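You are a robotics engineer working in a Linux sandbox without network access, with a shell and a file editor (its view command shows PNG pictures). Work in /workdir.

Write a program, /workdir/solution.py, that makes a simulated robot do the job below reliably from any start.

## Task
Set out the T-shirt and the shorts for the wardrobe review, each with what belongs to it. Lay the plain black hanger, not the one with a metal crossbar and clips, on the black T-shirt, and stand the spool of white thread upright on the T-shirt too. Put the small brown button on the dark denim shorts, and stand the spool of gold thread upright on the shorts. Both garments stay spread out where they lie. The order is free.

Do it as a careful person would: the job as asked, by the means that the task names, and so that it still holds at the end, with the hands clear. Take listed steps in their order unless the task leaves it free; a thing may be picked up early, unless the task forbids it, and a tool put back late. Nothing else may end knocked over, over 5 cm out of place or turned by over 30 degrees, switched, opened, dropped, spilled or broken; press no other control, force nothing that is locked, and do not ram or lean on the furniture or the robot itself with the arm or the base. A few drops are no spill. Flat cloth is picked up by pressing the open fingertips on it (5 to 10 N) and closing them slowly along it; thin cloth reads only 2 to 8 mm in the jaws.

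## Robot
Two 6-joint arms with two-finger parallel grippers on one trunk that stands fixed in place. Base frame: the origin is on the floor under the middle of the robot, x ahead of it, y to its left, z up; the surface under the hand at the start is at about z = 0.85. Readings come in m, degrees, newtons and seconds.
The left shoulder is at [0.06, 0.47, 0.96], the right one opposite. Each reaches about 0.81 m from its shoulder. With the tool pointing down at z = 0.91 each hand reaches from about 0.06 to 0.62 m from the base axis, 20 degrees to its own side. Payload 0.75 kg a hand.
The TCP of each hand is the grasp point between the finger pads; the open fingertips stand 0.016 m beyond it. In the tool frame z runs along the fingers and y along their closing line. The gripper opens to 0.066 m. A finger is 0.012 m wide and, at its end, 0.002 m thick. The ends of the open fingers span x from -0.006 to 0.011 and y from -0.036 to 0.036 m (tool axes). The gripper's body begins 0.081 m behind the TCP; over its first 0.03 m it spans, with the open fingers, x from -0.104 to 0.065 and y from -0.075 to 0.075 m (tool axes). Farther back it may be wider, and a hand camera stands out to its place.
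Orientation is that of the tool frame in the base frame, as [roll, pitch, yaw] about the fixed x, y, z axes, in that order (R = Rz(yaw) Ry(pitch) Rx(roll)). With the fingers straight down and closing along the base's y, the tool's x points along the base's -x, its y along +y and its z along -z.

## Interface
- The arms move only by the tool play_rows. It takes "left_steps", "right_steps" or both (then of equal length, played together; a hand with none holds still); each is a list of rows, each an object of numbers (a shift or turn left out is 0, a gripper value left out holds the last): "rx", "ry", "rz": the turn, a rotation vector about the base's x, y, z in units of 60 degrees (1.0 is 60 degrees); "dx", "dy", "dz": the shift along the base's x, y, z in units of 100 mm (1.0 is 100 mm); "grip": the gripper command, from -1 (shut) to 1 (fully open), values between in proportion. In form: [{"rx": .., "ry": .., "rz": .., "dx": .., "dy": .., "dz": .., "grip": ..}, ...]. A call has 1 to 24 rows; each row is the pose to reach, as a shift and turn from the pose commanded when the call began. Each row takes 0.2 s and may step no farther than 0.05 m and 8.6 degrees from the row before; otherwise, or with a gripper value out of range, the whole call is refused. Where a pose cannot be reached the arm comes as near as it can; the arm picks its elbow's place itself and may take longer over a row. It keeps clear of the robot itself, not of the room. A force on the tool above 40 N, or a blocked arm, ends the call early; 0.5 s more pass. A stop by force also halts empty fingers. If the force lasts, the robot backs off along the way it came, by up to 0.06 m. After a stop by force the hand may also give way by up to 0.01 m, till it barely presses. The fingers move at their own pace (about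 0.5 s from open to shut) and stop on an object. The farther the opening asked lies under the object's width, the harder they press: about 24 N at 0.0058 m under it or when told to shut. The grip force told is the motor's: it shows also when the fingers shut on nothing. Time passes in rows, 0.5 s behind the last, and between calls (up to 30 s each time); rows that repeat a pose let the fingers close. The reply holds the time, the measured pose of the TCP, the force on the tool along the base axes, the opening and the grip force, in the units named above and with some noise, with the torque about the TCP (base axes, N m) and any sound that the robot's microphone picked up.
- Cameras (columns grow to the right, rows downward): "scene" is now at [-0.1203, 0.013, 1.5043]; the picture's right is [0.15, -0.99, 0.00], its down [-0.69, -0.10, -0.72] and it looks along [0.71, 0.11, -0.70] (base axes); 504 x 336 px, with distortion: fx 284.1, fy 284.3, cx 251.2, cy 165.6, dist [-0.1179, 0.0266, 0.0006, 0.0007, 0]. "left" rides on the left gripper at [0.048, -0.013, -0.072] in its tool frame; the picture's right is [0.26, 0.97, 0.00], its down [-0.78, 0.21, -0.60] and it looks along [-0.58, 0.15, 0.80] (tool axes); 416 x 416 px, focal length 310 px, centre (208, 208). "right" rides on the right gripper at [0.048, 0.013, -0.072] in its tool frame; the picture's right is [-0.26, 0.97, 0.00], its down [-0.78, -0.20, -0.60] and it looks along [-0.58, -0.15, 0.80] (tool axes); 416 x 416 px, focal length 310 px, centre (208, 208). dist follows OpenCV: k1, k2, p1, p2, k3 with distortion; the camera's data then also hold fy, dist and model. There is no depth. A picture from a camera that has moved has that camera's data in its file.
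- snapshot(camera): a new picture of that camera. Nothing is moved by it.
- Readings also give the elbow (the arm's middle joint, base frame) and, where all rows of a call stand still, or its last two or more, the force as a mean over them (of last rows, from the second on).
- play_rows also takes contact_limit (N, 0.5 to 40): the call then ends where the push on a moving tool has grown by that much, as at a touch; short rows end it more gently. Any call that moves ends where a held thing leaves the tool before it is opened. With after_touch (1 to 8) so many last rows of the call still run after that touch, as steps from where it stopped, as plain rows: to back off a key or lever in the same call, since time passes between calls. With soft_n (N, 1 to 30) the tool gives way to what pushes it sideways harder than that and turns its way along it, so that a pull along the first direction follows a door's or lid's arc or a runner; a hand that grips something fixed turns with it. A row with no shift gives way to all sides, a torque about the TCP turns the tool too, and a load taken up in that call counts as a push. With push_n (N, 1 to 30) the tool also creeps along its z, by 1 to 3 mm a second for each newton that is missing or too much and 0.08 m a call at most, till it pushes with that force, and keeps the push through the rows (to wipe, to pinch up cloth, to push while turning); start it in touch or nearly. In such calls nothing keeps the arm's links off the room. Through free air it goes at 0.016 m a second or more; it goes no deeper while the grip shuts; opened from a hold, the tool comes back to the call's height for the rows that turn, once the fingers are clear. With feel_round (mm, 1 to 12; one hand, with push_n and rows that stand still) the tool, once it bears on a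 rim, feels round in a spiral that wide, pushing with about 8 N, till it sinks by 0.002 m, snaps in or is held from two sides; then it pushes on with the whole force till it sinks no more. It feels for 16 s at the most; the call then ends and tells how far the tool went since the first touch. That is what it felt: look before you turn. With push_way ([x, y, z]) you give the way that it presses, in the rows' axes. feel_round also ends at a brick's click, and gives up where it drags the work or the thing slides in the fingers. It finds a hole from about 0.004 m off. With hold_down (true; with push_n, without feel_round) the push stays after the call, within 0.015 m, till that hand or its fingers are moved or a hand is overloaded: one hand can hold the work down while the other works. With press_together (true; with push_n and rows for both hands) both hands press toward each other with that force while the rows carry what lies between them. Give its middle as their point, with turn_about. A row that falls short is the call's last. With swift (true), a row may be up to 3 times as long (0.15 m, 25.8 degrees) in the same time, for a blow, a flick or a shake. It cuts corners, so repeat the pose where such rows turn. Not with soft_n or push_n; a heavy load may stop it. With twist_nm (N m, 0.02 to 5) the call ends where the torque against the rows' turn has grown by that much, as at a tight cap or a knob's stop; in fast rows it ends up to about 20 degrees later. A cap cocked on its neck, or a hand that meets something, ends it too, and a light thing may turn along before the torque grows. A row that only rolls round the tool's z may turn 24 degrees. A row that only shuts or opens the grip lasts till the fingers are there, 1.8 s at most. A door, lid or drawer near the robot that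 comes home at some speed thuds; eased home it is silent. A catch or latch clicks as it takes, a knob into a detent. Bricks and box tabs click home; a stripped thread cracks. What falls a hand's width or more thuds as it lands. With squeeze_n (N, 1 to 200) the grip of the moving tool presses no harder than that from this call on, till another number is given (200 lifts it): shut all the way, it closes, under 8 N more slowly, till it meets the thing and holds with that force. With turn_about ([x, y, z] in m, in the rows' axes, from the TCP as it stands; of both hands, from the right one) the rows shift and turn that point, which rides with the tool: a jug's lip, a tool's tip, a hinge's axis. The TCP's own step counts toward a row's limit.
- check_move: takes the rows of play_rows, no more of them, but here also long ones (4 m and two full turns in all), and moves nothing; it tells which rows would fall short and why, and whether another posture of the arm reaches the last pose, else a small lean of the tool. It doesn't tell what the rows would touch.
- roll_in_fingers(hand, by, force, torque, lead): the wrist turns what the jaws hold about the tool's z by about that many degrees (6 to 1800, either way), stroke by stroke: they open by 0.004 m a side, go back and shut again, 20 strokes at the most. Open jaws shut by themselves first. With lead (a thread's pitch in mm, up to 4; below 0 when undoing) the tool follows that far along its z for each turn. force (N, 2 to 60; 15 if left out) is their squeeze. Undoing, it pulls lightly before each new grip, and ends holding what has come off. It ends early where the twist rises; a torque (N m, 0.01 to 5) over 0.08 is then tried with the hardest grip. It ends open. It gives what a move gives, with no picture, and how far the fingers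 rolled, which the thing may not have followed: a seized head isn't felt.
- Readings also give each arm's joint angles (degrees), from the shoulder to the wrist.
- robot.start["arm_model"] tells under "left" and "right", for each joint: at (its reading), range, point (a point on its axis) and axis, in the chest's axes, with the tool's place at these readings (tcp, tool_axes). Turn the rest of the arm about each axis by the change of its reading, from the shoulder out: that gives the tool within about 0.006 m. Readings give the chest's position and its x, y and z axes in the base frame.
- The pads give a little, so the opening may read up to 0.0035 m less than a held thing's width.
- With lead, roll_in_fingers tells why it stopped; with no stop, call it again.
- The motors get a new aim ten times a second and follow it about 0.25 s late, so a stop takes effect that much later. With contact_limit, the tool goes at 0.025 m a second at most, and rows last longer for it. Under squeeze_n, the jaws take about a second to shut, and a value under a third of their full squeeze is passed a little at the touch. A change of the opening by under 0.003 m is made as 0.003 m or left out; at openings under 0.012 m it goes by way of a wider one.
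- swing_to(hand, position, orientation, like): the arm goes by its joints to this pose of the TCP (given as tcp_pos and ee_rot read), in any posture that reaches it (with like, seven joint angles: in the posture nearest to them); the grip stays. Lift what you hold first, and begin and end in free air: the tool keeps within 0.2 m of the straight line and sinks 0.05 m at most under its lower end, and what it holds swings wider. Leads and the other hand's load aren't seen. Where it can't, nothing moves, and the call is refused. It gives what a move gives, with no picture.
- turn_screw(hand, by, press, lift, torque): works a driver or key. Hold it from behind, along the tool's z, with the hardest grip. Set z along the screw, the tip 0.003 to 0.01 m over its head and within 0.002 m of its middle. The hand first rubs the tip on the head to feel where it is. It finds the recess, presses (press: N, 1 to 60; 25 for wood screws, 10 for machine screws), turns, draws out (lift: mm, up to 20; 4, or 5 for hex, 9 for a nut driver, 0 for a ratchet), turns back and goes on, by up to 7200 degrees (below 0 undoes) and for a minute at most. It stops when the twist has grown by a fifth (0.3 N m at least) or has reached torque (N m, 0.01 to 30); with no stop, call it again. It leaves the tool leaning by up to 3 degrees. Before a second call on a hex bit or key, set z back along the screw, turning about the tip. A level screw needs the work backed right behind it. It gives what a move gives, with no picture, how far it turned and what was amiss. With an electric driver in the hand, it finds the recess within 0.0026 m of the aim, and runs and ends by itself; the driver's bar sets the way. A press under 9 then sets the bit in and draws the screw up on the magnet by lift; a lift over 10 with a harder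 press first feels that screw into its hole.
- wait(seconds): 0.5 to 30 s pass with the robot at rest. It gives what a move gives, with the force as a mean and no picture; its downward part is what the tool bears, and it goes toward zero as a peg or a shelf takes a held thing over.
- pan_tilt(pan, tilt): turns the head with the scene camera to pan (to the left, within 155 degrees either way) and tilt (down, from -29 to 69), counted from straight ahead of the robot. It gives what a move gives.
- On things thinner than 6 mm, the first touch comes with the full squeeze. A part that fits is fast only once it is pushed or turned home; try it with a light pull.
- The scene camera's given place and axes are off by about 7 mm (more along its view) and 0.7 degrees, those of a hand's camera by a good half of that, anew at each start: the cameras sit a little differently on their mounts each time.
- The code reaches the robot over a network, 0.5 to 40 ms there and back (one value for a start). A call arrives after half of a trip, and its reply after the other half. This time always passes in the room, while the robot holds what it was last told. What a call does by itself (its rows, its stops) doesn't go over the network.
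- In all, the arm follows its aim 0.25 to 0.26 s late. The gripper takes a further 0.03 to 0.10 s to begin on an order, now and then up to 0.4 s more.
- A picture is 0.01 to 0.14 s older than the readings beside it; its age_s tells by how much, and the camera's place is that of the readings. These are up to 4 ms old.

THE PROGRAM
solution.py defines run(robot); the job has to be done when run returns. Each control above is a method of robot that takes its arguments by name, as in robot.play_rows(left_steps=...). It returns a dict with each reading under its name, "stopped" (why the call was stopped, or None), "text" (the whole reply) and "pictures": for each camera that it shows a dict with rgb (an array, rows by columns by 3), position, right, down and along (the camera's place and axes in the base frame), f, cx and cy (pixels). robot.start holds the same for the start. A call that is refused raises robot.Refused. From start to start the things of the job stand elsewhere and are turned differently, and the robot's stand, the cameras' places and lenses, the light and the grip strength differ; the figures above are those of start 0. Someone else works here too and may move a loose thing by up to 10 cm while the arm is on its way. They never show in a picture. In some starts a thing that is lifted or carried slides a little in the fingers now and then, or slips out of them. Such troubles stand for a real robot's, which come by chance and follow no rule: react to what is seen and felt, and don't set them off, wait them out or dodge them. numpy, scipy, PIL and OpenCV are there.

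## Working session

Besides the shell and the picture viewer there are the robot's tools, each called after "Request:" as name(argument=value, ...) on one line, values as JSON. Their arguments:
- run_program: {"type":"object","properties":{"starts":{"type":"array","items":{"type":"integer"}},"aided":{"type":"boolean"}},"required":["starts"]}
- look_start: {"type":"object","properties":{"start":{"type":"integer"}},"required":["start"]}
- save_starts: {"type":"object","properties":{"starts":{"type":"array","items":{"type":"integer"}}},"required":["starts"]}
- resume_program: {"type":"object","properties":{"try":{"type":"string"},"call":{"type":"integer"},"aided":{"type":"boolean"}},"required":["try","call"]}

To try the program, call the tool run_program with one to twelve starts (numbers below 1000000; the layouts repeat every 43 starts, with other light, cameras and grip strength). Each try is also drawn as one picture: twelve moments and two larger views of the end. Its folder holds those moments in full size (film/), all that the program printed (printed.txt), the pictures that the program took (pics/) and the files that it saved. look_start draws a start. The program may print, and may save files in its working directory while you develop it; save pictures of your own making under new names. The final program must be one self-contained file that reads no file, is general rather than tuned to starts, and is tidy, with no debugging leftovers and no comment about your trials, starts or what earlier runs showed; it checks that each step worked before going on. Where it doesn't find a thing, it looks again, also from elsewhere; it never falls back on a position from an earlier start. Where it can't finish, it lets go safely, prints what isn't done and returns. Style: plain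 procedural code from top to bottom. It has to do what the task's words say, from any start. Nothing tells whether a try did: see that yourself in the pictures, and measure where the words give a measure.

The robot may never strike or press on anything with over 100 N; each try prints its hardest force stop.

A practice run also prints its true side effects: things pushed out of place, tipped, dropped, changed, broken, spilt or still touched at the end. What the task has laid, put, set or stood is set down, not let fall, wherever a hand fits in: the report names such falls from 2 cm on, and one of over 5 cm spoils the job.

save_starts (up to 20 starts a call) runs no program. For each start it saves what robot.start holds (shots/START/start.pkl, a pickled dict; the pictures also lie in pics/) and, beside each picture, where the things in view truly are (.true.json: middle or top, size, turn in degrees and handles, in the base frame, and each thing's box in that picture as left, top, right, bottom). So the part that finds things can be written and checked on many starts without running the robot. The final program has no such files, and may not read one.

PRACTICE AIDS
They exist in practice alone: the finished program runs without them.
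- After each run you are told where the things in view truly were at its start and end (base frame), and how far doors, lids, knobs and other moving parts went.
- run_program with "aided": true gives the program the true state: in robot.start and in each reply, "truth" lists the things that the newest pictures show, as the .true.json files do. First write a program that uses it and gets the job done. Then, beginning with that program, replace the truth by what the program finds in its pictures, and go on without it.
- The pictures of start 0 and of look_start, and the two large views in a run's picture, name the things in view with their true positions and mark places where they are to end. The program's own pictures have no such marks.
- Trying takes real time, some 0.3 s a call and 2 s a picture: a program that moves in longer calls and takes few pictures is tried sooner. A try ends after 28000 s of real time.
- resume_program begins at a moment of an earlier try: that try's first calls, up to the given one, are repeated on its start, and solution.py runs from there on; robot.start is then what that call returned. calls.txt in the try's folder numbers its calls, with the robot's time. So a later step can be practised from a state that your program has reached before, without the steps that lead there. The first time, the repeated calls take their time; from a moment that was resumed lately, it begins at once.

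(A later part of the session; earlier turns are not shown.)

Request:
run_program(starts=[1,2,4,7,8,11], aided=true)

```text
start 1: the program ran to its end; ended at 75 s after 53 calls; force stops 0; side effects: none; picture: runs/005_start1/film.png
truly, at the start (base frame, m): T-shirt hanger middle [0.466, -0.01, 0.854], turned -90.0 degrees; black T-shirt middle [0.548, -0.47, 0.852], its own corners (two of the hem, then the upper outer ends) [[0.26, -0.235, 0.852], [0.26, -0.705, 0.852], [0.727, -0.78, 0.851], [0.728, -0.161, 0.851]], the middle of its top edge [0.812, -0.47, 0.852], 100% lying open; thread spool middle [0.658, -0.055, 0.871], turned -38.0 degrees; button middle [0.418, 0.287, 0.852], turned -98.0 degrees; denim shorts middle [0.649, 0.35, 0.853], its own corners (two of the hem, then the upper outer ends) [[0.463, 0.613, 0.852], [0.463, 0.087, 0.852], [0.837, 0.151, 0.855], [0.837, 0.547, 0.859]], the middle of its top edge [0.838, 0.35, 0.852], 100% lying open; gold topstitching thread middle [0.259, 0.459, 0.871], turned 5.0 degrees
truly, at the end (base frame, m): T-shirt hanger middle [0.466, -0.01, 0.854], turned -90.0 degrees; black T-shirt middle [0.548, -0.47, 0.852], its own corners (two of the hem, then the upper outer ends) [[0.26, -0.235, 0.852], [0.26, -0.705, 0.852], [0.727, -0.78, 0.851], [0.728, -0.161, 0.851]], the middle of its top edge [0.812, -0.47, 0.852], 100% lying open; thread spool middle [0.658, -0.055, 0.871], turned -38.0 degrees; button middle [0.418, 0.287, 0.852], turned -98.0 degrees; denim shorts middle [0.649, 0.35, 0.853], its own corners (two of the hem, then the upper outer ends) [[0.463, 0.613, 0.852], [0.463, 0.087, 0.852], [0.837, 0.151, 0.855], [0.837, 0.547, 0.859]], the middle of its top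 edge [0.838, 0.35, 0.852], 100% lying open; gold topstitching thread middle [0.259, 0.459, 0.871], turned 5.0 degrees
 122.7] [1.76, -1.85, 17.03] [1.3, -1.1, 17.3] 0.036 None
step8 [0.2999, 0.0991, 0.8683] [180.0, 0.3, 122.6] [0.93, -0.85, 19.18] [0.9, -1.6, 19.2] 0.036 None
step9 [0.2999, 0.099, 0.8683] [-180.0, 0.4, 122.5] [0.01, 0.55, 22.06] [0.0, 0.1, 22.7] 0.036 None
step10 [0.2999, 0.0991, 0.8683] [-180.0, 0.7, 122.5] [0.16, 1.86, 23.8] [-0.6, 1.6, 23.9] 0.0357 None
step11 [0.2999, 0.099, 0.8683] [-180.0, 0.8, 122.4] [-0.57, 2.36, 27.13] [-0.7, 2.3, 27.1] 0.0357 None
step12 [0.2999, 0.099, 0.8682] [-180.0, 0.9, 122.3] [-1.16, 3.69, 30.11] [-0.8, 3.0, 29.8] 0.0357 None
step13 [0.2999, 0.0989, 0.8682] [-180.0, 1.0, 122.2] [-1.4, 4.77, 32.92] [-1.3, 4.5, 33.5] 0.0357 None
   err [ -2.4   3.2 -24.2] [1.6 1.  0.2] [57.1, 23.9, 0.0, 92.9, -0.1, 65.2, 0.3] None
   err [ 0.3 -0.7 -4.2] [0.5 0.3 0.1] [57.1, 23.9, 0.0, 92.8, 0.0, 63.9, 0.2] None
limit [0.3011, 0.0974, 0.8728] [180.0, 0.5, 123.1] None [3.4, -3.8, -1.1] 0.036 stopped in row 5 (left hand): the force on the tool changed by as much as was asked; the commanded pose now lies on the row's line, as far along as the tool got
   err [ -2.3   3.5 -10.2] [1.7 1.  0.2] [57.0, 22.7, 0.0, 91.8, -0.1, 67.5, 0.2] None
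   err [ 1.3 -2.6  6. ] [-0.5 -0.3  0.1] [57.0, 22.7, 0.0, 92.5, 0.0, 64.2, 0.2] None
push [0.3033, 0.0949, 0.8785] [180.0, 2.3, 123.1] [3.84, -6.73, 2.6] [1.2, -2.0, 5.5] 0.036 None
time: 52.4
left_tcp_pos: [0.3033, 0.0949, 0.8785]
left_ee_rot: [180.0, 2.3, 123.1]
left_contact_force: [1.2, -2.0, 5.5]
left_mean force: [3.84, -6.73, 2.6]
left_moment: [0.22, 0.17, -0.01]
left_width: 0.036
left_grasp_force: 0.0
left_joint angles: [57.0, 22.9, 0.0, 93.9, 0.0, 61.0, 0.2]
left_elbow: [0.153, 0.326, 1.2129]
right_tcp_pos: [0.2491, -0.7803, 1.1052]
right_ee_rot: [178.7, -0.1, 124.9]
right_contact_force: [-1.0, 1.0, -2.6]
right_mean force: [-1.37, 1.36, -1.91]
right_moment: [-0.21, -0.14, 0.01]
right_width: 0.066
right_grasp_force: 0.0
right_joint angles: [-59.4, 1.6, 0.0, 79.5, 1.
   err [  0.6   0.6 -19.8] [ 1.8  1.1 -0.2] [56.9, 17.8, 0.0, 75.5, 0.0, 88.8, -0.3] None
   err [ 0.2 -2.3 16.8] [ 1.4 -1.  -0.3] [-52.5, -9.2, 0.0, 89.4, 0.0, 98.1, -2.8] None
   err [-1.3  1.2 -0.5] [0.1 0.3 0.3] [52.7, 30.2, 0.0, 44.7, 6.3, 97.2, -36.3] None
   err [-0.4 -0.7 -1.6] [ 0.1 -0.2 -0.2] [54.3, 33.1, 0.0, 66.6, 6.0, 72.1, -36.9] None
tilt 45 0.7278935361713278
   err [ 1.3  0.  -8.2] [-0.5  0.5 -0.3] [34.8, 25.9, 0.0, 77.5, -0.5, 32.4, 0.5] None
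   err [0.3 0.  0.2] [ 0.1 -0.3 -0.1] [34.8, 41.8, 0.0, 61.2, -0.2, 31.7, 0.1] None

start 2: the program ran to its end; ended at 75 s after 53 calls; force stops 0; side effects: none; picture: runs/005_start2/film.png
truly, at the start (base frame, m): T-shirt hanger middle [0.466, -0.11, 0.854], turned -90.0 degrees; black T-shirt middle [0.548, -0.57, 0.852], its own corners (two of the hem, then the upper outer ends) [[0.26, -0.335, 0.852], [0.26, -0.805, 0.852], [0.728, -0.88, 0.851], [0.728, -0.261, 0.851]], the middle of its top edge [0.812, -0.57, 0.852], 100% lying open; thread spool middle [0.705, -0.122, 0.871], turned 108.0 degrees; button middle [0.302, 0.232, 0.852], turned -159.0 degrees; denim shorts middle [0.649, 0.25, 0.853], its own corners (two of the hem, then the upper outer ends) [[0.463, 0.513, 0.852], [0.463, -0.013, 0.852], [0.837, 0.051, 0.855], [0.837, 0.448, 0.859]], the middle of its top edge [0.837, 0.25, 0.852], 100% lying open; gold topstitching thread middle [0.397, 0.337, 0.871], turned -175.0 degrees
truly, at the end (base frame, m): T-shirt hanger middle [0.466, -0.11, 0.854], turned -90.0 degrees; black T-shirt middle [0.548, -0.57, 0.852], its own corners (two of the hem, then the upper outer ends) [[0.26, -0.335, 0.852], [0.26, -0.805, 0.852], [0.728, -0.88, 0.851], [0.728, -0.261, 0.851]], the middle of its top edge [0.812, -0.57, 0.852], 100% lying open; thread spool middle [0.705, -0.122, 0.871], turned 108.0 degrees; button middle [0.302, 0.232, 0.852], turned -159.0 degrees; denim shorts middle [0.649, 0.25, 0.853], its own corners (two of the hem, then the upper outer ends) [[0.463, 0.513, 0.852], [0.463, -0.013, 0.852], [0.837, 0.051, 0.855], [0.837, 0.448, 0.859]], the middle of its top edge [0.837, 0.25, 0.852], 100%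 lying open; gold topstitching thread middle [0.397, 0.337, 0.871], turned -175.0 degrees
3.29, 8.81] [3.5, -1.3, 9.0] 0.036 None
step8 [0.3002, 0.1007, 0.8657] [-180.0, 0.1, 123.1] [4.02, -5.11, 14.85] [4.3, -4.5, 15.0] 0.036 None
step9 [0.3002, 0.1008, 0.8657] [-180.0, 0.2, 123.1] [4.38, -6.04, 17.71] [5.3, -5.9, 17.4] 0.0359 None
step10 [0.3002, 0.1008, 0.8657] [180.0, 0.3, 123.1] [3.61, -5.86, 18.79] [3.5, -4.9, 18.7] 0.0359 None
step11 [0.3002, 0.1008, 0.8657] [-180.0, 0.4, 123.1] [2.76, -4.25, 21.27] [3.0, -3.3, 20.9] 0.0359 None
step12 [0.3003, 0.1008, 0.8656] [180.0, 0.5, 123.2] [-0.14, -0.57, 23.62] [-0.5, -0.7, 25.1] 0.0359 None
step13 [0.3003, 0.1007, 0.8656] [179.7, 0.7, 123.3] [0.33, -1.15, 26.19] [0.9, -0.6, 25.5] 0.0357 None
   err [ -3.4   4.4 -24.8] [ 1.9  1.2 -0.6] [57.1, 23.9, 0.0, 93.0, 0.0, 65.5, -0.6] None
   err [-1.1  0.8 -3.9] [ 1.   0.6 -0.4] [57.1, 23.9, 0.0, 92.8, 0.0, 64.6, -0.4] None
limit [0.3011, 0.0979, 0.8764] [180.0, -0.2, 122.7] None [4.2, -5.9, 2.0] 0.036 stopped in row 3 (left hand): the force on the tool changed by as much as was asked; the commanded pose now lies on the row's line, as far along as the tool got
   err [ -1.6   2.3 -13.1] [0.7 0.4 0. ] [57.1, 22.5, 0.0, 92.7, 0.0, 65.7, 0.0] None
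   err [ 2.3 -2.9  6.8] [-0.9 -0.7  0. ] [57.0, 22.5, 0.0, 92.8, -0.1, 63.7, 0.0] None
push [0.3039, 0.0949, 0.8799] [-180.0, 2.7, 123.0] [4.76, -8.27, 3.07] [1.3, -2.5, 6.9] 0.036 None
time: 52.4
left_tcp_pos: [0.3039, 0.0949, 0.8799]
left_ee_rot: [-180.0, 2.7, 123.0]
left_contact_force: [1.3, -2.5, 6.9]
left_mean force: [4.76, -8.27, 3.07]
left_moment: [0.34, 0.13, 0.02]
left_width: 0.036
left_grasp_force: 0.2
left_joint angles: [57.0, 22.6, 0.0, 94.1, 0.0, 60.6, 0.0]
left_elbow: [0.153, 0.3269, 1.2139]
right_tcp_pos: [0.2479, -0.7813, 1.1038]
right_ee_rot: [178.7, -0.3, 124.9]
right_contact_force: [-3.3, 6.0, -5.3]
right_mean force: [-3.35, 6.1, -5.55]
right_moment: [-0.24, -0.18, -0.06]
right_width: 0.066
right_grasp_force: 0.0
right_joint angles: [-59.6, 1.7, 0.0, 79.6, 
   err [  1.    0.4 -22. ] [2.  1.4 0. ] [56.8, 18.2, 0.0, 75.4, 0.1, 88.9, -0.2] None
   err [-0.2 -1.  18.4] [ 1.8 -1.4 -0.2] [-52.7, -9.4, 0.0, 89.4, 0.0, 97.7, -3.0] None
   err [-0.5  0.8  0.4] [-0.   0.2  0. ] [44.4, 11.5, 0.0, 73.6, 7.2, 88.1, -45.5] None
   err [-0.4  0.5  0. ] [ 0.  -0.2  0.4] [46.7, 18.1, 0.0, 90.8, 7.5, 64.0, -46.6] None
tilt 45 0.7328908513550977
   err [ 0.6  0.6 -2.8] [-0.3  0.  -0. ] [28.5, 26.4, 0.0, 75.9, -0.7, 32.9, 0.5] None
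   err [0.8 0.3 0. ] [ 0.  -0.1  0.1] [28.3, 43.2, 0.0, 58.5, 0.0, 33.2, -0.1] None

start 4: the program ran to its end; ended at 75 s after 53 calls; force stops 1, the hardest at 45 N; side effects: none; picture: runs/005_start4/film.png
truly, at the start (base frame, m): T-shirt hanger middle [0.466, -0.11, 0.854], turned -90.0 degrees; black T-shirt middle [0.548, -0.57, 0.852], its own corners (two of the hem, then the upper outer ends) [[0.26, -0.335, 0.852], [0.26, -0.805, 0.852], [0.728, -0.88, 0.851], [0.728, -0.261, 0.851]], the middle of its top edge [0.812, -0.57, 0.852], 100% lying open; thread spool middle [0.652, -0.125, 0.871], turned 84.0 degrees; button middle [0.25, 0.144, 0.852], turned 175.0 degrees; denim shorts middle [0.649, 0.25, 0.853], its own corners (two of the hem, then the upper outer ends) [[0.463, 0.513, 0.852], [0.463, -0.013, 0.852], [0.837, 0.051, 0.855], [0.837, 0.448, 0.859]], the middle of its top edge [0.837, 0.25, 0.852], 100% lying open; gold topstitching thread middle [0.363, 0.221, 0.871], turned -9.0 degrees
truly, at the end (base frame, m): T-shirt hanger middle [0.466, -0.11, 0.854], turned -90.0 degrees; black T-shirt middle [0.548, -0.57, 0.852], its own corners (two of the hem, then the upper outer ends) [[0.26, -0.335, 0.852], [0.26, -0.805, 0.852], [0.728, -0.88, 0.851], [0.728, -0.261, 0.851]], the middle of its top edge [0.812, -0.57, 0.852], 100% lying open; thread spool middle [0.652, -0.125, 0.871], turned 84.0 degrees; button middle [0.25, 0.144, 0.852], turned 175.0 degrees; denim shorts middle [0.649, 0.25, 0.853], its own corners (two of the hem, then the upper outer ends) [[0.463, 0.513, 0.852], [0.463, -0.013, 0.852], [0.837, 0.051, 0.855], [0.837, 0.448, 0.859]], the middle of its top edge [0.837, 0.25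, 0.852], 100% lying open; gold topstitching thread middle [0.363, 0.221, 0.871], turned -9.0 degrees
0.4, -155.3] [-2.01, -2.54, 27.02] [-1.9, -1.9, 28.6] 0.0359 None
step10 [0.2998, 0.582, 0.8658] [180.0, 0.5, -155.2] [-2.88, -1.83, 35.82] [-3.1, -1.5, 36.8] 0.0357 None
step11 [0.2993, 0.5815, 0.8663] [180.0, 0.5, -155.0] [-4.23, -3.45, 39.64] [-1.4, -0.5, 5.3] 0.0357 stopped in row 3 (left hand): the force on the tool passed its limit at 45 N (the readings are from after the stop); the commanded pose is now the measured one
step12 [0.2993, 0.5815, 0.8663] [-180.0, 0.5, -154.9] [-4.53, -1.61, 9.15] [-4.9, -1.6, 9.6] 0.0357 None
step13 [0.2995, 0.5816, 0.8662] [180.0, 0.6, -154.7] [-5.13, -1.85, 15.9] [-5.3, -2.9, 16.5] 0.0357 None
   err [ -4.4  -1.1 -10.5] [-0.6  1.1 -0.3] [-24.9, -7.3, 0.0, 133.1, 0.2, 55.5, -0.7] None
   err [5.3 2.7 9.8] [ 0.9 -1.5 -0.3] [-24.5, -7.3, 0.0, 133.1, -0.2, 52.5, -0.1] None
limit [0.3075, 0.5833, 0.8664] [179.7, 2.1, -155.6] None [-1.4, -0.3, 0.0] 0.0357 stopped in row 10 (left hand): the force on the tool changed by as much as was asked; the commanded pose now lies on the row's line, as far along as the tool got
   err [-4.4 -1.6 -6.6] [-0.6  1.5 -0.3] [-24.6, -7.6, 0.0, 132.6, -0.1, 56.6, -0.4] None
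   err [ 6.5  2.7 11.5] [ 0.5 -2.   0.2] [-24.9, -7.6, 0.0, 133.0, 0.4, 52.5, -0.4] None
push [0.3075, 0.5835, 0.8813] [-179.7, 2.2, -155.0] [1.74, 1.11, 7.57] [3.2, 1.2, 7.4] 0.036 None
time: 55.4
left_tcp_pos: [0.3075, 0.5835, 0.8813]
left_ee_rot: [-179.7, 2.2, -155.0]
left_contact_force: [3.2, 1.2, 7.4]
left_mean force: [1.74, 1.11, 7.57]
left_moment: [-0.19, 0.24, 0.05]
left_width: 0.036
left_grasp_force: 0.0
left_joint angles: [-24.9, -6.1, 0.0, 133.9, 0.4, 50.0, -0.2]
left_elbow: [0.0848, 0.4809, 1.265]
right_tcp_pos: [0.2493, -0.7784, 1.103]
right_ee_rot: [179.0, -0.1, 125.0]
right_contact_force: [-1.4, 1.1, -1.8]
right_mean force: [-1.05, 1.73, -1.14]
right_moment: [-0.17, -0.08, -0.02]
right_width: 0.066
right_grasp_force: 0.0
right_joint angles: [-59.0, 1.2, 0.0, 80.
   err [ -1.8  -0.2 -13.1] [-0.8  1.8  0.1] [-24.8, -16.3, 0.0, 115.5, 0.0, 82.8, -0.1] None
   err [ 0.4 -3.5  7.4] [ 1.2 -0.9 -0.4] [-52.3, -9.5, 0.0, 91.5, 0.0, 96.5, -2.8] None
   err [-0.4  0.2 -1.2] [-0.1  0.6  0.3] [44.2, 11.7, 0.0, 73.6, 7.5, 88.3, -45.9] None
   err [-0.1  0.5 -1.9] [-0.  -0.1 -0. ] [46.7, 18.2, 0.0, 90.9, 7.5, 63.8, -46.2] None
tilt 30 0.6851926736327528
   err [ 0.4  1.  -0.2] [-0.1  0.   0. ] [30.3, 31.4, 0.0, 56.2, -0.2, 62.6, 0.1] None
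   err [ 0.8 -0.2  0.5] [ 0.1 -0.1 -0. ] [30.2, 43.9, 0.0, 49.0, 0.0, 57.0, -0.1] None

start 7: the program ran to its end; ended at 75 s after 53 calls; force stops 0; side effects: none; picture: runs/005_start7/film.png
truly, at the start (base frame, m): T-shirt hanger middle [0.466, -0.01, 0.854], turned -90.0 degrees; black T-shirt middle [0.548, -0.47, 0.852], its own corners (two of the hem, then the upper outer ends) [[0.26, -0.235, 0.852], [0.26, -0.705, 0.852], [0.728, -0.78, 0.851], [0.728, -0.161, 0.851]], the middle of its top edge [0.812, -0.47, 0.852], 100% lying open; thread spool middle [0.654, -0.051, 0.871], turned -163.0 degrees; button middle [0.364, 0.449, 0.852], turned 112.0 degrees; denim shorts middle [0.649, 0.35, 0.853], its own corners (two of the hem, then the upper outer ends) [[0.463, 0.613, 0.852], [0.463, 0.087, 0.852], [0.837, 0.151, 0.855], [0.837, 0.548, 0.859]], the middle of its top edge [0.837, 0.35, 0.852], 100% lying open; gold topstitching thread middle [0.244, 0.399, 0.871], turned -129.0 degrees
truly, at the end (base frame, m): T-shirt hanger middle [0.466, -0.01, 0.854], turned -90.0 degrees; black T-shirt middle [0.548, -0.47, 0.852], its own corners (two of the hem, then the upper outer ends) [[0.26, -0.235, 0.852], [0.26, -0.705, 0.852], [0.728, -0.78, 0.851], [0.728, -0.161, 0.851]], the middle of its top edge [0.812, -0.47, 0.852], 100% lying open; thread spool middle [0.654, -0.051, 0.871], turned -163.0 degrees; button middle [0.364, 0.449, 0.852], turned 112.0 degrees; denim shorts middle [0.649, 0.35, 0.853], its own corners (two of the hem, then the upper outer ends) [[0.463, 0.613, 0.852], [0.463, 0.087, 0.852], [0.837, 0.151, 0.855], [0.837, 0.548, 0.859]], the middle of its top edge [0.837, 0.35, 0.852], 100%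 lying open; gold topstitching thread middle [0.302, 0.37, 0.871], turned -123.0 degrees
 11.57] [0.1, 0.8, 12.2] 0.0362 None
step8 [0.3003, 0.0983, 0.8654] [-180.0, 0.3, 123.1] [0.69, 0.28, 14.46] [0.2, -0.1, 14.0] 0.0362 None
step9 [0.3004, 0.0983, 0.8654] [-180.0, 0.4, 123.3] [0.87, -0.14, 18.18] [0.6, -0.5, 17.9] 0.0362 None
step10 [0.3004, 0.0983, 0.8654] [-180.0, 0.4, 123.3] [0.95, -0.21, 21.13] [-0.5, 0.7, 21.5] 0.0362 None
step11 [0.3005, 0.0982, 0.8654] [180.0, 0.5, 123.4] [0.12, 0.59, 24.05] [-1.0, 0.8, 24.6] 0.0362 None
step12 [0.3006, 0.0982, 0.8654] [180.0, 0.6, 123.5] [-1.26, 2.35, 26.99] [-1.4, 3.1, 26.8] 0.0362 None
step13 [0.3006, 0.0983, 0.8654] [180.0, 0.8, 123.6] [-0.51, 2.62, 28.83] [-1.3, 1.9, 29.8] 0.0362 None
   err [ -4.1   3.3 -25.9] [ 2.1  1.6 -0.4] [57.1, 24.3, 0.0, 92.6, 0.2, 65.8, -0.4] None
   err [ 0.1 -1.9 -3.9] [ 0.5  0.4 -0.4] [57.1, 23.9, 0.0, 92.6, 0.1, 64.1, -0.4] None
limit [0.3014, 0.0966, 0.8712] [-179.9, 1.0, 122.6] None [-2.2, 3.8, -1.5] 0.036 stopped in row 7 (left hand): the force on the tool changed by as much as was asked; the commanded pose now lies on the row's line, as far along as the tool got
   err [ -1.9   3.  -11.4] [ 1.4  1.  -0.2] [57.0, 22.8, 0.0, 91.9, 0.1, 67.1, -0.3] None
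   err [ 2.5 -2.5  7. ] [-0.4 -0.4  0.1] [57.0, 22.7, 0.0, 92.3, -0.1, 64.4, 0.1] None
push [0.3038, 0.0956, 0.8784] [179.9, 2.4, 123.1] [3.94, -6.76, 3.25] [-0.5, 0.3, 4.7] 0.036 None
time: 53.0
left_tcp_pos: [0.3038, 0.0956, 0.8784]
left_ee_rot: [179.9, 2.4, 123.1]
left_contact_force: [-0.5, 0.3, 4.7]
left_mean force: [3.94, -6.76, 3.25]
left_moment: [0.27, 0.29, 0.01]
left_width: 0.036
left_grasp_force: 0.0
left_joint angles: [57.0, 22.8, 0.0, 94.1, -0.2, 60.8, 0.2]
left_elbow: [0.153, 0.327, 1.2129]
right_tcp_pos: [0.2479, -0.7814, 1.1044]
right_ee_rot: [178.9, -0.1, 125.0]
right_contact_force: [-1.8, 1.7, -2.2]
right_mean force: [-1.6, 2.12, -2.62]
right_moment: [-0.26, -0.17, -0.01]
right_width: 0.0661
right_grasp_force: 0.0
right_joint angles: [-59.5, 1.6, 0.0, 79.6, 
   err [  0.9  -0.9 -19.6] [1.9 1.  0.1] [57.1, 18.1, 0.0, 75.0, -0.2, 89.0, 0.2] None
   err [-1.9 -0.6 16.9] [ 1.4 -1.2 -0.2] [-53.0, -9.3, 0.0, 89.5, 0.1, 98.0, -3.2] None
   err [ 1.   0.2 -1.3] [ 0.2  0.3 -0.3] [52.5, 30.2, 0.0, 45.0, 6.4, 96.9, -36.0] None
   err [-0.6 -0.5 -1.6] [-0.1 -0.   0.3] [54.3, 33.4, 0.0, 66.1, 6.0, 72.6, -37.4] None
tilt 45 0.726909210286952
   err [ 1.3 -0.8 -7.6] [-0.3  0.5 -0.3] [35.1, 25.6, 0.0, 78.0, -0.1, 32.1, 0.2] None
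   err [ 2.3 -2.2  0.9] [ 0.1 -0.2 -0.3] [34.9, 41.7, 0.0, 61.2, -0.1, 31.9, 0.1] None

start 8: the program ran to its end; ended at 77 s after 53 calls; force stops 0; side effects: none; picture: runs/005_start8/film.png
truly, at the start (base frame, m): T-shirt hanger middle [0.466, -0.01, 0.854], turned -90.0 degrees; black T-shirt middle [0.548, -0.47, 0.852], its own corners (two of the hem, then the upper outer ends) [[0.26, -0.235, 0.852], [0.26, -0.705, 0.852], [0.728, -0.78, 0.851], [0.728, -0.161, 0.851]], the middle of its top edge [0.812, -0.47, 0.852], 100% lying open; thread spool middle [0.635, 0.058, 0.871], turned 75.0 degrees; button middle [0.409, 0.386, 0.852], turned -48.0 degrees; denim shorts middle [0.649, 0.35, 0.853], its own corners (two of the hem, then the upper outer ends) [[0.463, 0.613, 0.852], [0.463, 0.087, 0.852], [0.837, 0.151, 0.855], [0.837, 0.548, 0.859]], the middle of its top edge [0.837, 0.35, 0.852], 100% lying open; gold topstitching thread middle [0.28, 0.323, 0.871], turned -5.0 degrees
truly, at the end (base frame, m): T-shirt hanger middle [0.466, -0.01, 0.854], turned -90.0 degrees; black T-shirt middle [0.548, -0.47, 0.852], its own corners (two of the hem, then the upper outer ends) [[0.26, -0.235, 0.852], [0.26, -0.705, 0.852], [0.728, -0.78, 0.851], [0.728, -0.161, 0.851]], the middle of its top edge [0.812, -0.47, 0.852], 100% lying open; thread spool middle [0.635, 0.058, 0.871], turned 75.0 degrees; button middle [0.409, 0.386, 0.852], turned -48.0 degrees; denim shorts middle [0.649, 0.35, 0.853], its own corners (two of the hem, then the upper outer ends) [[0.463, 0.613, 0.852], [0.463, 0.087, 0.852], [0.837, 0.151, 0.855], [0.837, 0.548, 0.859]], the middle of its top edge [0.837, 0.35, 0.852], 100% lying open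; gold topstitching thread middle [0.28, 0.323, 0.871], turned -5.0 degrees
[2.06, -4.22, 20.75] [1.1, -4.2, 19.9] 0.0356 None
step8 [0.2999, 0.098, 0.8698] [180.0, 0.2, 122.3] [0.85, -2.6, 22.97] [0.6, -1.5, 22.7] 0.0356 None
step9 [0.2999, 0.098, 0.8698] [180.0, 0.3, 122.3] [0.22, -1.13, 25.52] [0.7, -0.5, 25.3] 0.0356 None
step10 [0.2999, 0.098, 0.8698] [180.0, 0.4, 122.3] [0.97, -1.89, 26.49] [1.0, -0.9, 25.0] 0.0356 None
step11 [0.2999, 0.098, 0.8697] [180.0, 0.5, 122.3] [0.41, -0.38, 29.08] [0.1, -1.1, 28.7] 0.0356 None
step12 [0.2999, 0.098, 0.8697] [-180.0, 0.7, 122.3] [0.01, 0.46, 33.33] [-1.0, 0.7, 33.6] 0.0353 None
step13 [0.2999, 0.098, 0.8696] [-180.0, 0.7, 122.2] [-1.14, 1.62, 35.1] [-1.8, 2.4, 34.6] 0.0353 None
   err [ -2.2   5.6 -27.6] [1.6 1.  0.4] [56.9, 23.8, 0.0, 93.7, 0.0, 64.5, 0.2] None
   err [-0.4  2.3 -5.6] [0.9 0.7 0.5] [56.8, 23.8, 0.0, 93.3, 0.2, 64.1, 0.2] None
limit [0.3018, 0.0988, 0.8746] [-179.9, 0.2, 123.5] None [-3.1, 5.4, -1.1] 0.036 stopped in row 5 (left hand): the force on the tool changed by as much as was asked; the commanded pose now lies on the row's line, as far along as the tool got
   err [ -2.    1.2 -13.8] [ 1.5  1.1 -0.2] [57.1, 23.3, 0.0, 91.5, 0.1, 67.1, -0.2] None
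   err [ 1.2 -2.5  4.2] [-0.3 -0.2 -0.2] [57.1, 23.0, 0.0, 92.5, -0.1, 64.2, -0.2] None
push [0.3031, 0.0948, 0.8783] [179.9, 2.2, 122.7] [6.97, -10.36, 1.24] [3.3, -4.7, 4.8] 0.036 None
time: 54.1
left_tcp_pos: [0.3031, 0.0948, 0.8783]
left_ee_rot: [179.9, 2.2, 122.7]
left_contact_force: [3.3, -4.7, 4.8]
left_mean force: [6.97, -10.36, 1.24]
left_moment: [0.24, 0.25, 0.03]
left_width: 0.036
left_grasp_force: 0.1
left_joint angles: [57.1, 22.9, 0.0, 93.8, -0.1, 61.1, -0.2]
left_elbow: [0.153, 0.326, 1.2129]
right_tcp_pos: [0.2488, -0.7798, 1.1062]
right_ee_rot: [178.8, -0.3, 125.0]
right_contact_force: [-1.8, 3.1, -2.9]
right_mean force: [-2.11, 3.15, -3.22]
right_moment: [-0.21, -0.11, -0.01]
right_width: 0.066
right_grasp_force: 0.0
right_joint angles: [-59.3, 1.7, 0.0, 79.2
   err [  0.8  -0.6 -17.9] [1.7 1.  0.2] [57.0, 18.0, 0.0, 74.9, -0.1, 89.2, 0.2] None
   err [-1.5 -1.9 15.9] [ 1.6 -1.6 -0.4] [-53.0, -9.7, 0.0, 90.2, 0.4, 97.4, -3.4] None
   err [-0.2  0.4 -2. ] [-0.   0.4  0.2] [52.6, 30.3, 0.0, 45.0, 6.4, 97.1, -36.3] None
   err [-2.7 -1.1 -6.1] [-0.6  0.3 -0. ] [54.5, 33.5, 0.0, 66.7, 5.9, 72.4, -36.9] None
tilt 60 0.7806465269249585
   err [-0.   0.2 -3.7] [-0.2 -0.  -0.1] [42.7, 29.4, 0.0, 86.3, -3.1, 4.5, 3.0] None
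   err [ 1.4  0.1 -0.1] [ 0.2  0.3 -0.3] [42.5, 48.2, 0.0, 60.1, -0.2, 11.7, 0.5] None

start 11: the program ran to its end; ended at 74 s after 53 calls; force stops 0; side effects: none; picture: runs/005_start11/film.png
truly, at the start (base frame, m): T-shirt hanger middle [0.466, -0.11, 0.854], turned -90.0 degrees; black T-shirt middle [0.548, -0.57, 0.852], its own corners (two of the hem, then the upper outer ends) [[0.26, -0.335, 0.852], [0.26, -0.805, 0.852], [0.727, -0.88, 0.851], [0.728, -0.261, 0.851]], the middle of its top edge [0.812, -0.57, 0.852], 100% lying open; thread spool middle [0.64, -0.148, 0.871], turned 96.0 degrees; button middle [0.293, 0.255, 0.852], turned -40.0 degrees; denim shorts middle [0.649, 0.25, 0.853], its own corners (two of the hem, then the upper outer ends) [[0.463, 0.513, 0.852], [0.463, -0.013, 0.852], [0.837, 0.051, 0.855], [0.837, 0.447, 0.859]], the middle of its top edge [0.838, 0.25, 0.852], 100% lying open; gold topstitching thread middle [0.325, 0.413, 0.871], turned 142.0 degrees
truly, at the end (base frame, m): T-shirt hanger middle [0.466, -0.11, 0.854], turned -90.0 degrees; black T-shirt middle [0.548, -0.57, 0.852], its own corners (two of the hem, then the upper outer ends) [[0.26, -0.335, 0.852], [0.26, -0.805, 0.852], [0.727, -0.88, 0.851], [0.728, -0.261, 0.851]], the middle of its top edge [0.812, -0.57, 0.852], 100% lying open; thread spool middle [0.64, -0.148, 0.871], turned 96.0 degrees; button middle [0.293, 0.255, 0.852], turned -40.0 degrees; denim shorts middle [0.649, 0.25, 0.853], its own corners (two of the hem, then the upper outer ends) [[0.463, 0.513, 0.852], [0.463, -0.013, 0.852], [0.837, 0.051, 0.855], [0.837, 0.447, 0.859]], the middle of its top edge [0.838, 0.25, 0.852], 100% lying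 open; gold topstitching thread middle [0.325, 0.413, 0.871], turned 142.0 degrees
26, -2.68, 15.81] [1.1, -2.1, 16.9] 0.036 None
step8 [0.3001, 0.1008, 0.8675] [-179.9, 0.3, 122.6] [1.5, -2.5, 19.33] [2.0, -2.7, 18.6] 0.036 None
step9 [0.3002, 0.1008, 0.8675] [-179.9, 0.4, 122.5] [1.2, -1.88, 22.02] [1.1, -1.9, 21.8] 0.036 None
step10 [0.3002, 0.1008, 0.8675] [-179.9, 0.4, 122.5] [-5.11, 8.62, 20.33] [-5.4, 8.9, 20.1] 0.036 None
step11 [0.3002, 0.1008, 0.8675] [-179.9, 0.4, 122.5] [-3.77, 7.32, 24.1] [-3.5, 6.4, 23.6] 0.036 None
step12 [0.3002, 0.1007, 0.8674] [-179.9, 0.5, 122.5] [-3.64, 6.6, 27.88] [-3.2, 6.0, 28.6] 0.036 None
step13 [0.3002, 0.1007, 0.8674] [-179.9, 0.5, 122.4] [-3.61, 6.51, 31.89] [-3.1, 6.5, 32.3] 0.0359 None
   err [ -1.4   4.6 -25.4] [1.5 0.8 0.5] [56.9, 23.8, 0.0, 93.2, -0.1, 64.8, 0.4] None
   err [ 0.   2.1 -5. ] [0.9 0.5 0.2] [57.0, 23.8, 0.0, 93.1, -0.1, 64.2, 0.2] None
limit [0.3024, 0.0976, 0.8752] [179.9, 0.4, 123.1] None [0.4, -0.4, -0.8] 0.036 stopped in row 5 (left hand): the force on the tool changed by as much as was asked; the commanded pose now lies on the row's line, as far along as the tool got
   err [ -2.    4.1 -13.5] [1.3 0.7 0.1] [57.0, 22.6, 0.0, 92.7, -0.1, 66.3, 0.1] None
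   err [ 1.1 -1.3  7.3] [-0.2 -0.2 -0.2] [57.0, 22.6, 0.0, 92.5, -0.1, 64.7, -0.2] None
push [0.3035, 0.0941, 0.8803] [-180.0, 2.2, 122.8] [3.2, -4.74, 2.85] [2.4, -1.9, 6.6] 0.036 None
time: 51.4
left_tcp_pos: [0.3035, 0.0941, 0.8803]
left_ee_rot: [-180.0, 2.2, 122.8]
left_contact_force: [2.4, -1.9, 6.6]
left_mean force: [3.2, -4.74, 2.85]
left_moment: [0.28, 0.07, -0.04]
left_width: 0.036
left_grasp_force: 0.1
left_joint angles: [57.0, 22.9, 0.0, 93.6, 0.0, 61.4, -0.2]
left_elbow: [0.153, 0.326, 1.2129]
right_tcp_pos: [0.2505, -0.7822, 1.1031]
right_ee_rot: [179.0, -0.4, 125.0]
right_contact_force: [-1.8, 3.4, -2.6]
right_mean force: [-2.33, 3.52, -3.28]
right_moment: [-0.23, -0.12, 0.01]
right_width: 0.066
right_grasp_force: 0.1
right_joint angles: [-59.2, 2.2, 0.0, 79.1, 
   err [ -0.7  -0.2 -20.5] [ 2.   1.5 -0.2] [57.1, 18.1, 0.0, 75.2, 0.2, 89.2, -0.2] None
   err [-0.2 -2.3 17. ] [ 1.9 -1.2 -0.1] [-52.4, -9.6, 0.0, 89.8, -0.2, 97.6, -2.6] None
   err [ 0.5 -0.1  0.9] [ 0.3  0.5 -0.1] [44.0, 11.5, 0.0, 73.4, 7.7, 88.2, -45.7] None
   err [-1.   0.5  0.6] [-0.1 -0.2  0.3] [46.8, 18.0, 0.0, 90.8, 7.4, 64.1, -46.3] None
tilt 25 0.6633882724317638
   err [ 0.8  0.9 -6.7] [-0.2  0.6 -0.1] [29.1, 33.6, 0.0, 50.8, 0.0, 71.2, 0.1] None
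   err [-0.  -0.2 -0.9] [ 0.1 -0.3 -0.1] [29.1, 43.1, 0.0, 48.7, -0.1, 63.0, 0.1] None
```

```bash
cd /workdir; grep -h -A15 -B2 step0 runs/005_start2/printed.txt runs/005_start8/printed.txt | cut -c1-90; head -12 runs/005_start2/printed.txt; python3 - <<'EOF'
import pickle,numpy as np,cv2
rows=[]
for s in (1,2,4,7,8,11):
    L=pickle.load(open(f'runs/005_start{s}/log.pkl','rb'))
    ims=[list(r['pictures'].values())[0]['rgb'] for t,r in L if t in('gold','button','hanger','white')]
    rows.append(np.hstack([cv2.resize(ims[i],None,fx=.6,fy=.6,interpolation=cv2.INTER_AREA) for i in (0,1,3,4,5,6,7)]))
cv2.imwrite('tmp/a.png',np.vstack(rows)[:,:,::-1])
EOF
```

```text
   err [-0.8  3.  -4.1] [0.4 0.4 0.3] [56.9, 17.9, 0.0, 85.9, 0.1, 76.9, 0.1] None
   err [ 0.4  1.1 -2. ] [ 0.1  0.2 -0.1] [56.9, 23.2, 0.0, 93.5, 0.1, 63.6, -0.4] None
step0 [0.3003, 0.1013, 0.8777] [-179.9, -0.2, 122.8] [2.05, -2.22, 4.79] [2.1, -2.8, 5.4] 
step1 [0.3, 0.1015, 0.876] [-179.9, -0.2, 122.8] [2.19, -3.69, 5.68] [2.2, -3.3, 5.9] 0.03
step2 [0.3001, 0.1015, 0.8744] [-179.9, -0.2, 122.8] [0.63, -1.55, 5.64] [0.6, -2.0, 5.4] 
step3 [0.3001, 0.1014, 0.8729] [-179.9, -0.1, 122.8] [1.74, -2.05, 5.77] [2.0, -1.6, 5.7] 
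step4 [0.3, 0.1011, 0.8714] [-179.9, -0.1, 122.8] [2.26, -2.94, 6.22] [2.2, -2.0, 6.4] 0.0
step5 [0.3001, 0.1012, 0.8691] [-179.9, -0.1, 122.8] [2.33, -2.65, 6.21] [2.6, -2.5, 6.5] 
step6 [0.3003, 0.1008, 0.8668] [-179.9, 0.0, 122.8] [2.26, -2.57, 5.91] [2.0, -3.3, 5.6] 0
step7 [0.3001, 0.1008, 0.8658] [-179.9, 0.0, 122.9] [3.07, -3.29, 8.81] [3.5, -1.3, 9.0] 0
step8 [0.3002, 0.1007, 0.8657] [-180.0, 0.1, 123.1] [4.02, -5.11, 14.85] [4.3, -4.5, 15.0]
step9 [0.3002, 0.1008, 0.8657] [-180.0, 0.2, 123.1] [4.38, -6.04, 17.71] [5.3, -5.9, 17.4]
step10 [0.3002, 0.1008, 0.8657] [180.0, 0.3, 123.1] [3.61, -5.86, 18.79] [3.5, -4.9, 18.7]
step11 [0.3002, 0.1008, 0.8657] [-180.0, 0.4, 123.1] [2.76, -4.25, 21.27] [3.0, -3.3, 20.9
step12 [0.3003, 0.1008, 0.8656] [180.0, 0.5, 123.2] [-0.14, -0.57, 23.62] [-0.5, -0.7, 25.
step13 [0.3003, 0.1007, 0.8656] [179.7, 0.7, 123.3] [0.33, -1.15, 26.19] [0.9, -0.6, 25.5]
   err [ -3.4   4.4 -24.8] [ 1.9  1.2 -0.6] [57.1, 23.9, 0.0, 93.0, 0.0, 65.5, -0.6] None
   err [-1.1  0.8 -3.9] [ 1.   0.6 -0.4] [57.1, 23.9, 0.0, 92.8, 0.0, 64.6, -0.4] None
--
   err [-1.4  5.  -5.6] [0.8 0.4 0.1] [56.9, 17.8, 0.0, 86.4, -0.1, 76.8, -0.1] None
   err [-0.8 -1.6  0.1] [-0.1 -0.1 -0.3] [57.2, 23.1, 0.0, 93.1, 0.0, 63.8, -0.1] None
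step0 [0.2991, 0.0985, 0.8771] [180.0, -0.2, 122.7] [1.2, -2.9, 6.16] [1.1, -3.7, 5.9] 0.0
step1 [0.2991, 0.0987, 0.8752] [180.0, -0.3, 122.7] [1.25, -2.47, 6.04] [1.1, -2.2, 5.0] 0
step2 [0.2992, 0.0985, 0.8726] [180.0, -0.3, 122.7] [1.4, -2.2, 5.99] [0.9, -0.7, 5.8] 0.0
step3 [0.2992, 0.0983, 0.8714] [180.0, -0.3, 122.7] [1.56, -2.92, 5.5] [1.4, -2.0, 6.4] 0.
step4 [0.2997, 0.0981, 0.87] [180.0, -0.2, 122.7] [1.43, -3.33, 9.31] [2.1, -3.6, 9.7] 0.0
step5 [0.2998, 0.098, 0.8699] [-180.0, -0.2, 122.5] [2.66, -6.1, 15.18] [2.3, -6.0, 15.3] 
step6 [0.2998, 0.098, 0.8699] [-180.0, -0.1, 122.4] [2.99, -5.53, 18.03] [2.8, -6.6, 17.9]
step7 [0.2999, 0.098, 0.8698] [-180.0, 0.0, 122.3] [2.06, -4.22, 20.75] [1.1, -4.2, 19.9] 
step8 [0.2999, 0.098, 0.8698] [180.0, 0.2, 122.3] [0.85, -2.6, 22.97] [0.6, -1.5, 22.7] 0.
step9 [0.2999, 0.098, 0.8698] [180.0, 0.3, 122.3] [0.22, -1.13, 25.52] [0.7, -0.5, 25.3] 0
step10 [0.2999, 0.098, 0.8698] [180.0, 0.4, 122.3] [0.97, -1.89, 26.49] [1.0, -0.9, 25.0] 
step11 [0.2999, 0.098, 0.8697] [180.0, 0.5, 122.3] [0.41, -0.38, 29.08] [0.1, -1.1, 28.7] 
step12 [0.2999, 0.098, 0.8697] [-180.0, 0.7, 122.3] [0.01, 0.46, 33.33] [-1.0, 0.7, 33.6] 
step13 [0.2999, 0.098, 0.8696] [-180.0, 0.7, 122.2] [-1.14, 1.62, 35.1] [-1.8, 2.4, 34.6] 
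   err [ -2.2   5.6 -27.6] [1.6 1.  0.4] [56.9, 23.8, 0.0, 93.7, 0.0, 64.5, 0.2] None
   err [-0.4  2.3 -5.6] [0.9 0.7 0.5] [56.8, 23.8, 0.0, 93.3, 0.2, 64.1, 0.2] None
   err [-1.6 -2.   3.8] [-0.6 -0.8  0.2] [-53.4, -8.6, 0.0, 91.3, 1.0, 97.4, -3.1] None
   err [-2.4  0.1  3.6] [ 0.7 -1.   0. ] [-59.5, 1.3, 0.0, 80.2, 1.2, 98.7, -4.3] None
   err [ 0.7 -1.1  0.3] [-0.   0.  -0.3] [21.6, 1.8, 0.0, 99.2, 0.0, 79.1, -0.2] None
   err [ 0.5 -0.7  0.2] [-0.1 -0.3 -0.2] [21.6, 5.5, 0.0, 108.5, 0.0, 65.8, -0.2] None
   err [-0.3  0.1 -0.4] [0.1 0.1 0. ] [44.6, -1.6, 0.0, 107.1, 0.0, 74.7, 0.0] None
   err [-0.4 -0.5 -2.2] [-0.1 -0.1 -0.1] [44.6, 2.4, 0.0, 114.9, 0.0, 62.6, -0.1] None
   err [-0.8  3.  -4.1] [0.4 0.4 0.3] [56.9, 17.9, 0.0, 85.9, 0.1, 76.9, 0.1] None
   err [ 0.4  1.1 -2. ] [ 0.1  0.2 -0.1] [56.9, 23.2, 0.0, 93.5, 0.1, 63.6, -0.4] None
step0 [0.3003, 0.1013, 0.8777] [-179.9, -0.2, 122.8] [2.05, -2.22, 4.79] [2.1, -2.8, 5.4] 0.036 None
step1 [0.3, 0.1015, 0.876] [-179.9, -0.2, 122.8] [2.19, -3.69, 5.68] [2.2, -3.3, 5.9] 0.036 None
step2 [0.3001, 0.1015, 0.8744] [-179.9, -0.2, 122.8] [0.63, -1.55, 5.64] [0.6, -2.0, 5.4] 0.036 None
step3 [0.3001, 0.1014, 0.8729] [-179.9, -0.1, 122.8] [1.74, -2.05, 5.77] [2.0, -1.6, 5.7] 0.036 None
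```

View /workdir/tmp/a.png

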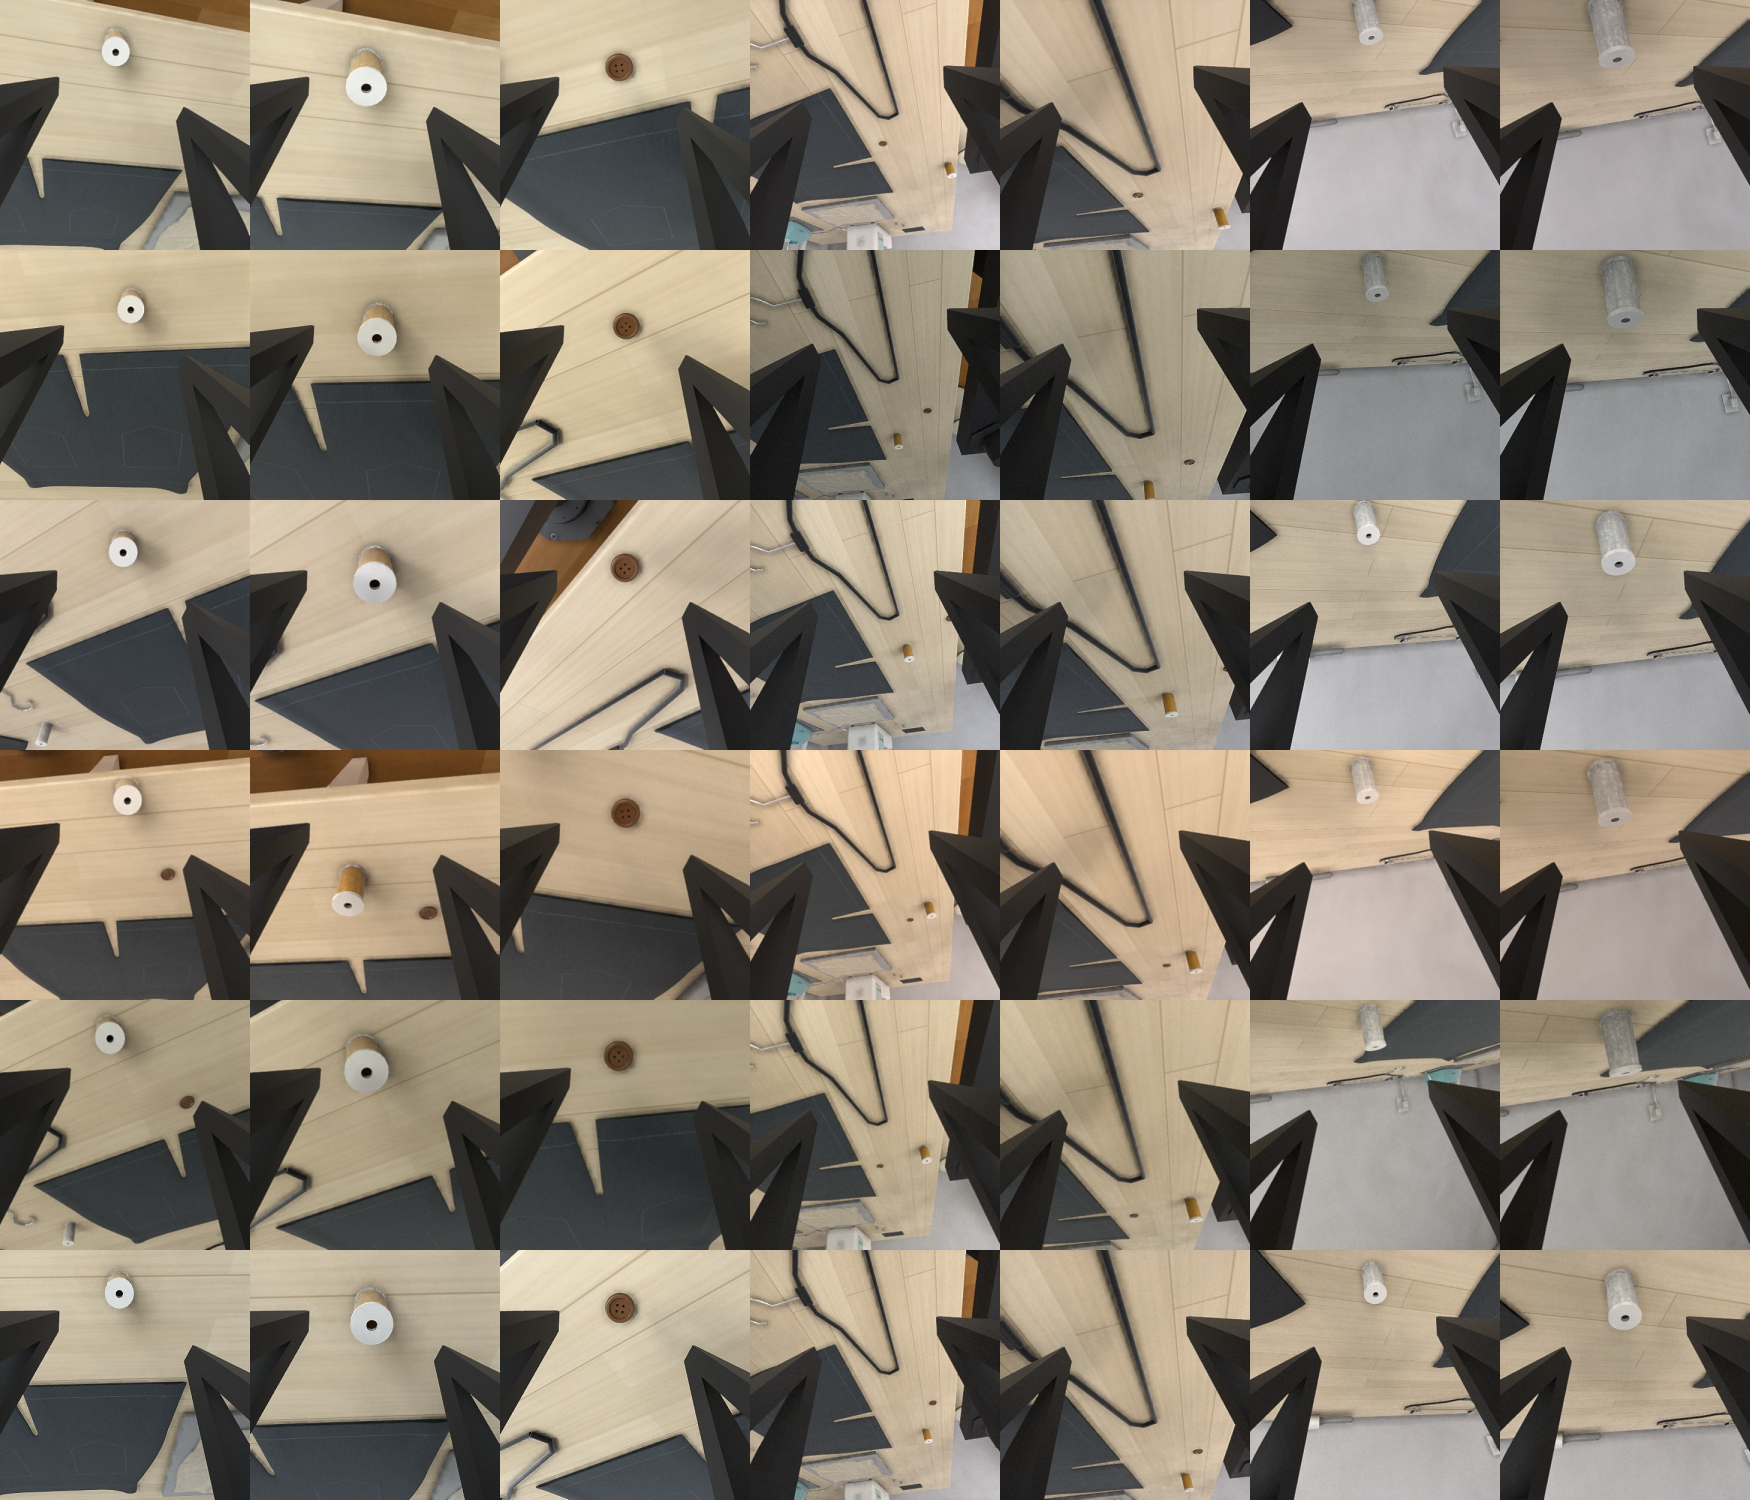

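```bash
cd /workdir; python3 - <<'EOF'
import pickle,numpy as np,cv2
rows=[]
for s in (1,2,7,8,11):
    L=pickle.load(open(f'runs/005_start{s}/log.pkl','rb'))
    ims=[list(r['pictures'].values())[0]['rgb'] for t,r in L if t in('gold','button','hanger','white')]
    row=[]
    for i in (1,3,7):
        im=ims[i]; 
        y0=0 if i==7 else 50
        if s==7 and i==1: y0=120
        c=im[y0:y0+150,130:270]
        lg=np.log(cv2.GaussianBlur(c.astype('f4'),(0,0),1.0)+4)
        f=np.stack([lg[...,0]-lg[...,2],lg[...,0]-lg[...,1],lg.mean(-1)],-1)
        w=np.median(f.reshape(-1,3),0); print(s,i,w.round(3),end=' | ')
        f-=w
        a=np.clip(128+f[...,0]*400,0,255).astype('u1')
        b=np.clip(128+f[...,2]*200,0,255).astype('u1')
        row+= [c,np.dstack([a]*3),np.dstack([b]*3)]
    print()
    rows.append(np.hstack(row))
cv2.imwrite('tmp/a.png',cv2.resize(np.vstack(rows),None,fx=1.3,fy=1.3,interpolation=cv2.INTER_CUBIC)[:,:,::-1])
EOF
```

```text
1 1 [0.223 0.066 5.259] | 1 3 [0.222 0.063 5.305] | 1 7 [0.225 0.093 5.018] | 
2 1 [0.294 0.091 5.12 ] | 2 3 [0.272 0.085 5.281] | 2 7 [0.189 0.048 4.875] | 
7 1 [0.33  0.133 5.151] | 7 3 [0.328 0.131 5.129] | 7 7 [0.317 0.134 5.025] | 
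8 1 [0.275 0.084 5.016] | 8 3 [0.274 0.082 5.034] | 8 7 [0.22  0.076 4.89 ] | 
11 1 [0.2   0.06  5.149] | 11 3 [0.192 0.06  5.307] | 11 7 [0.25  0.092 5.09 ] | 
```

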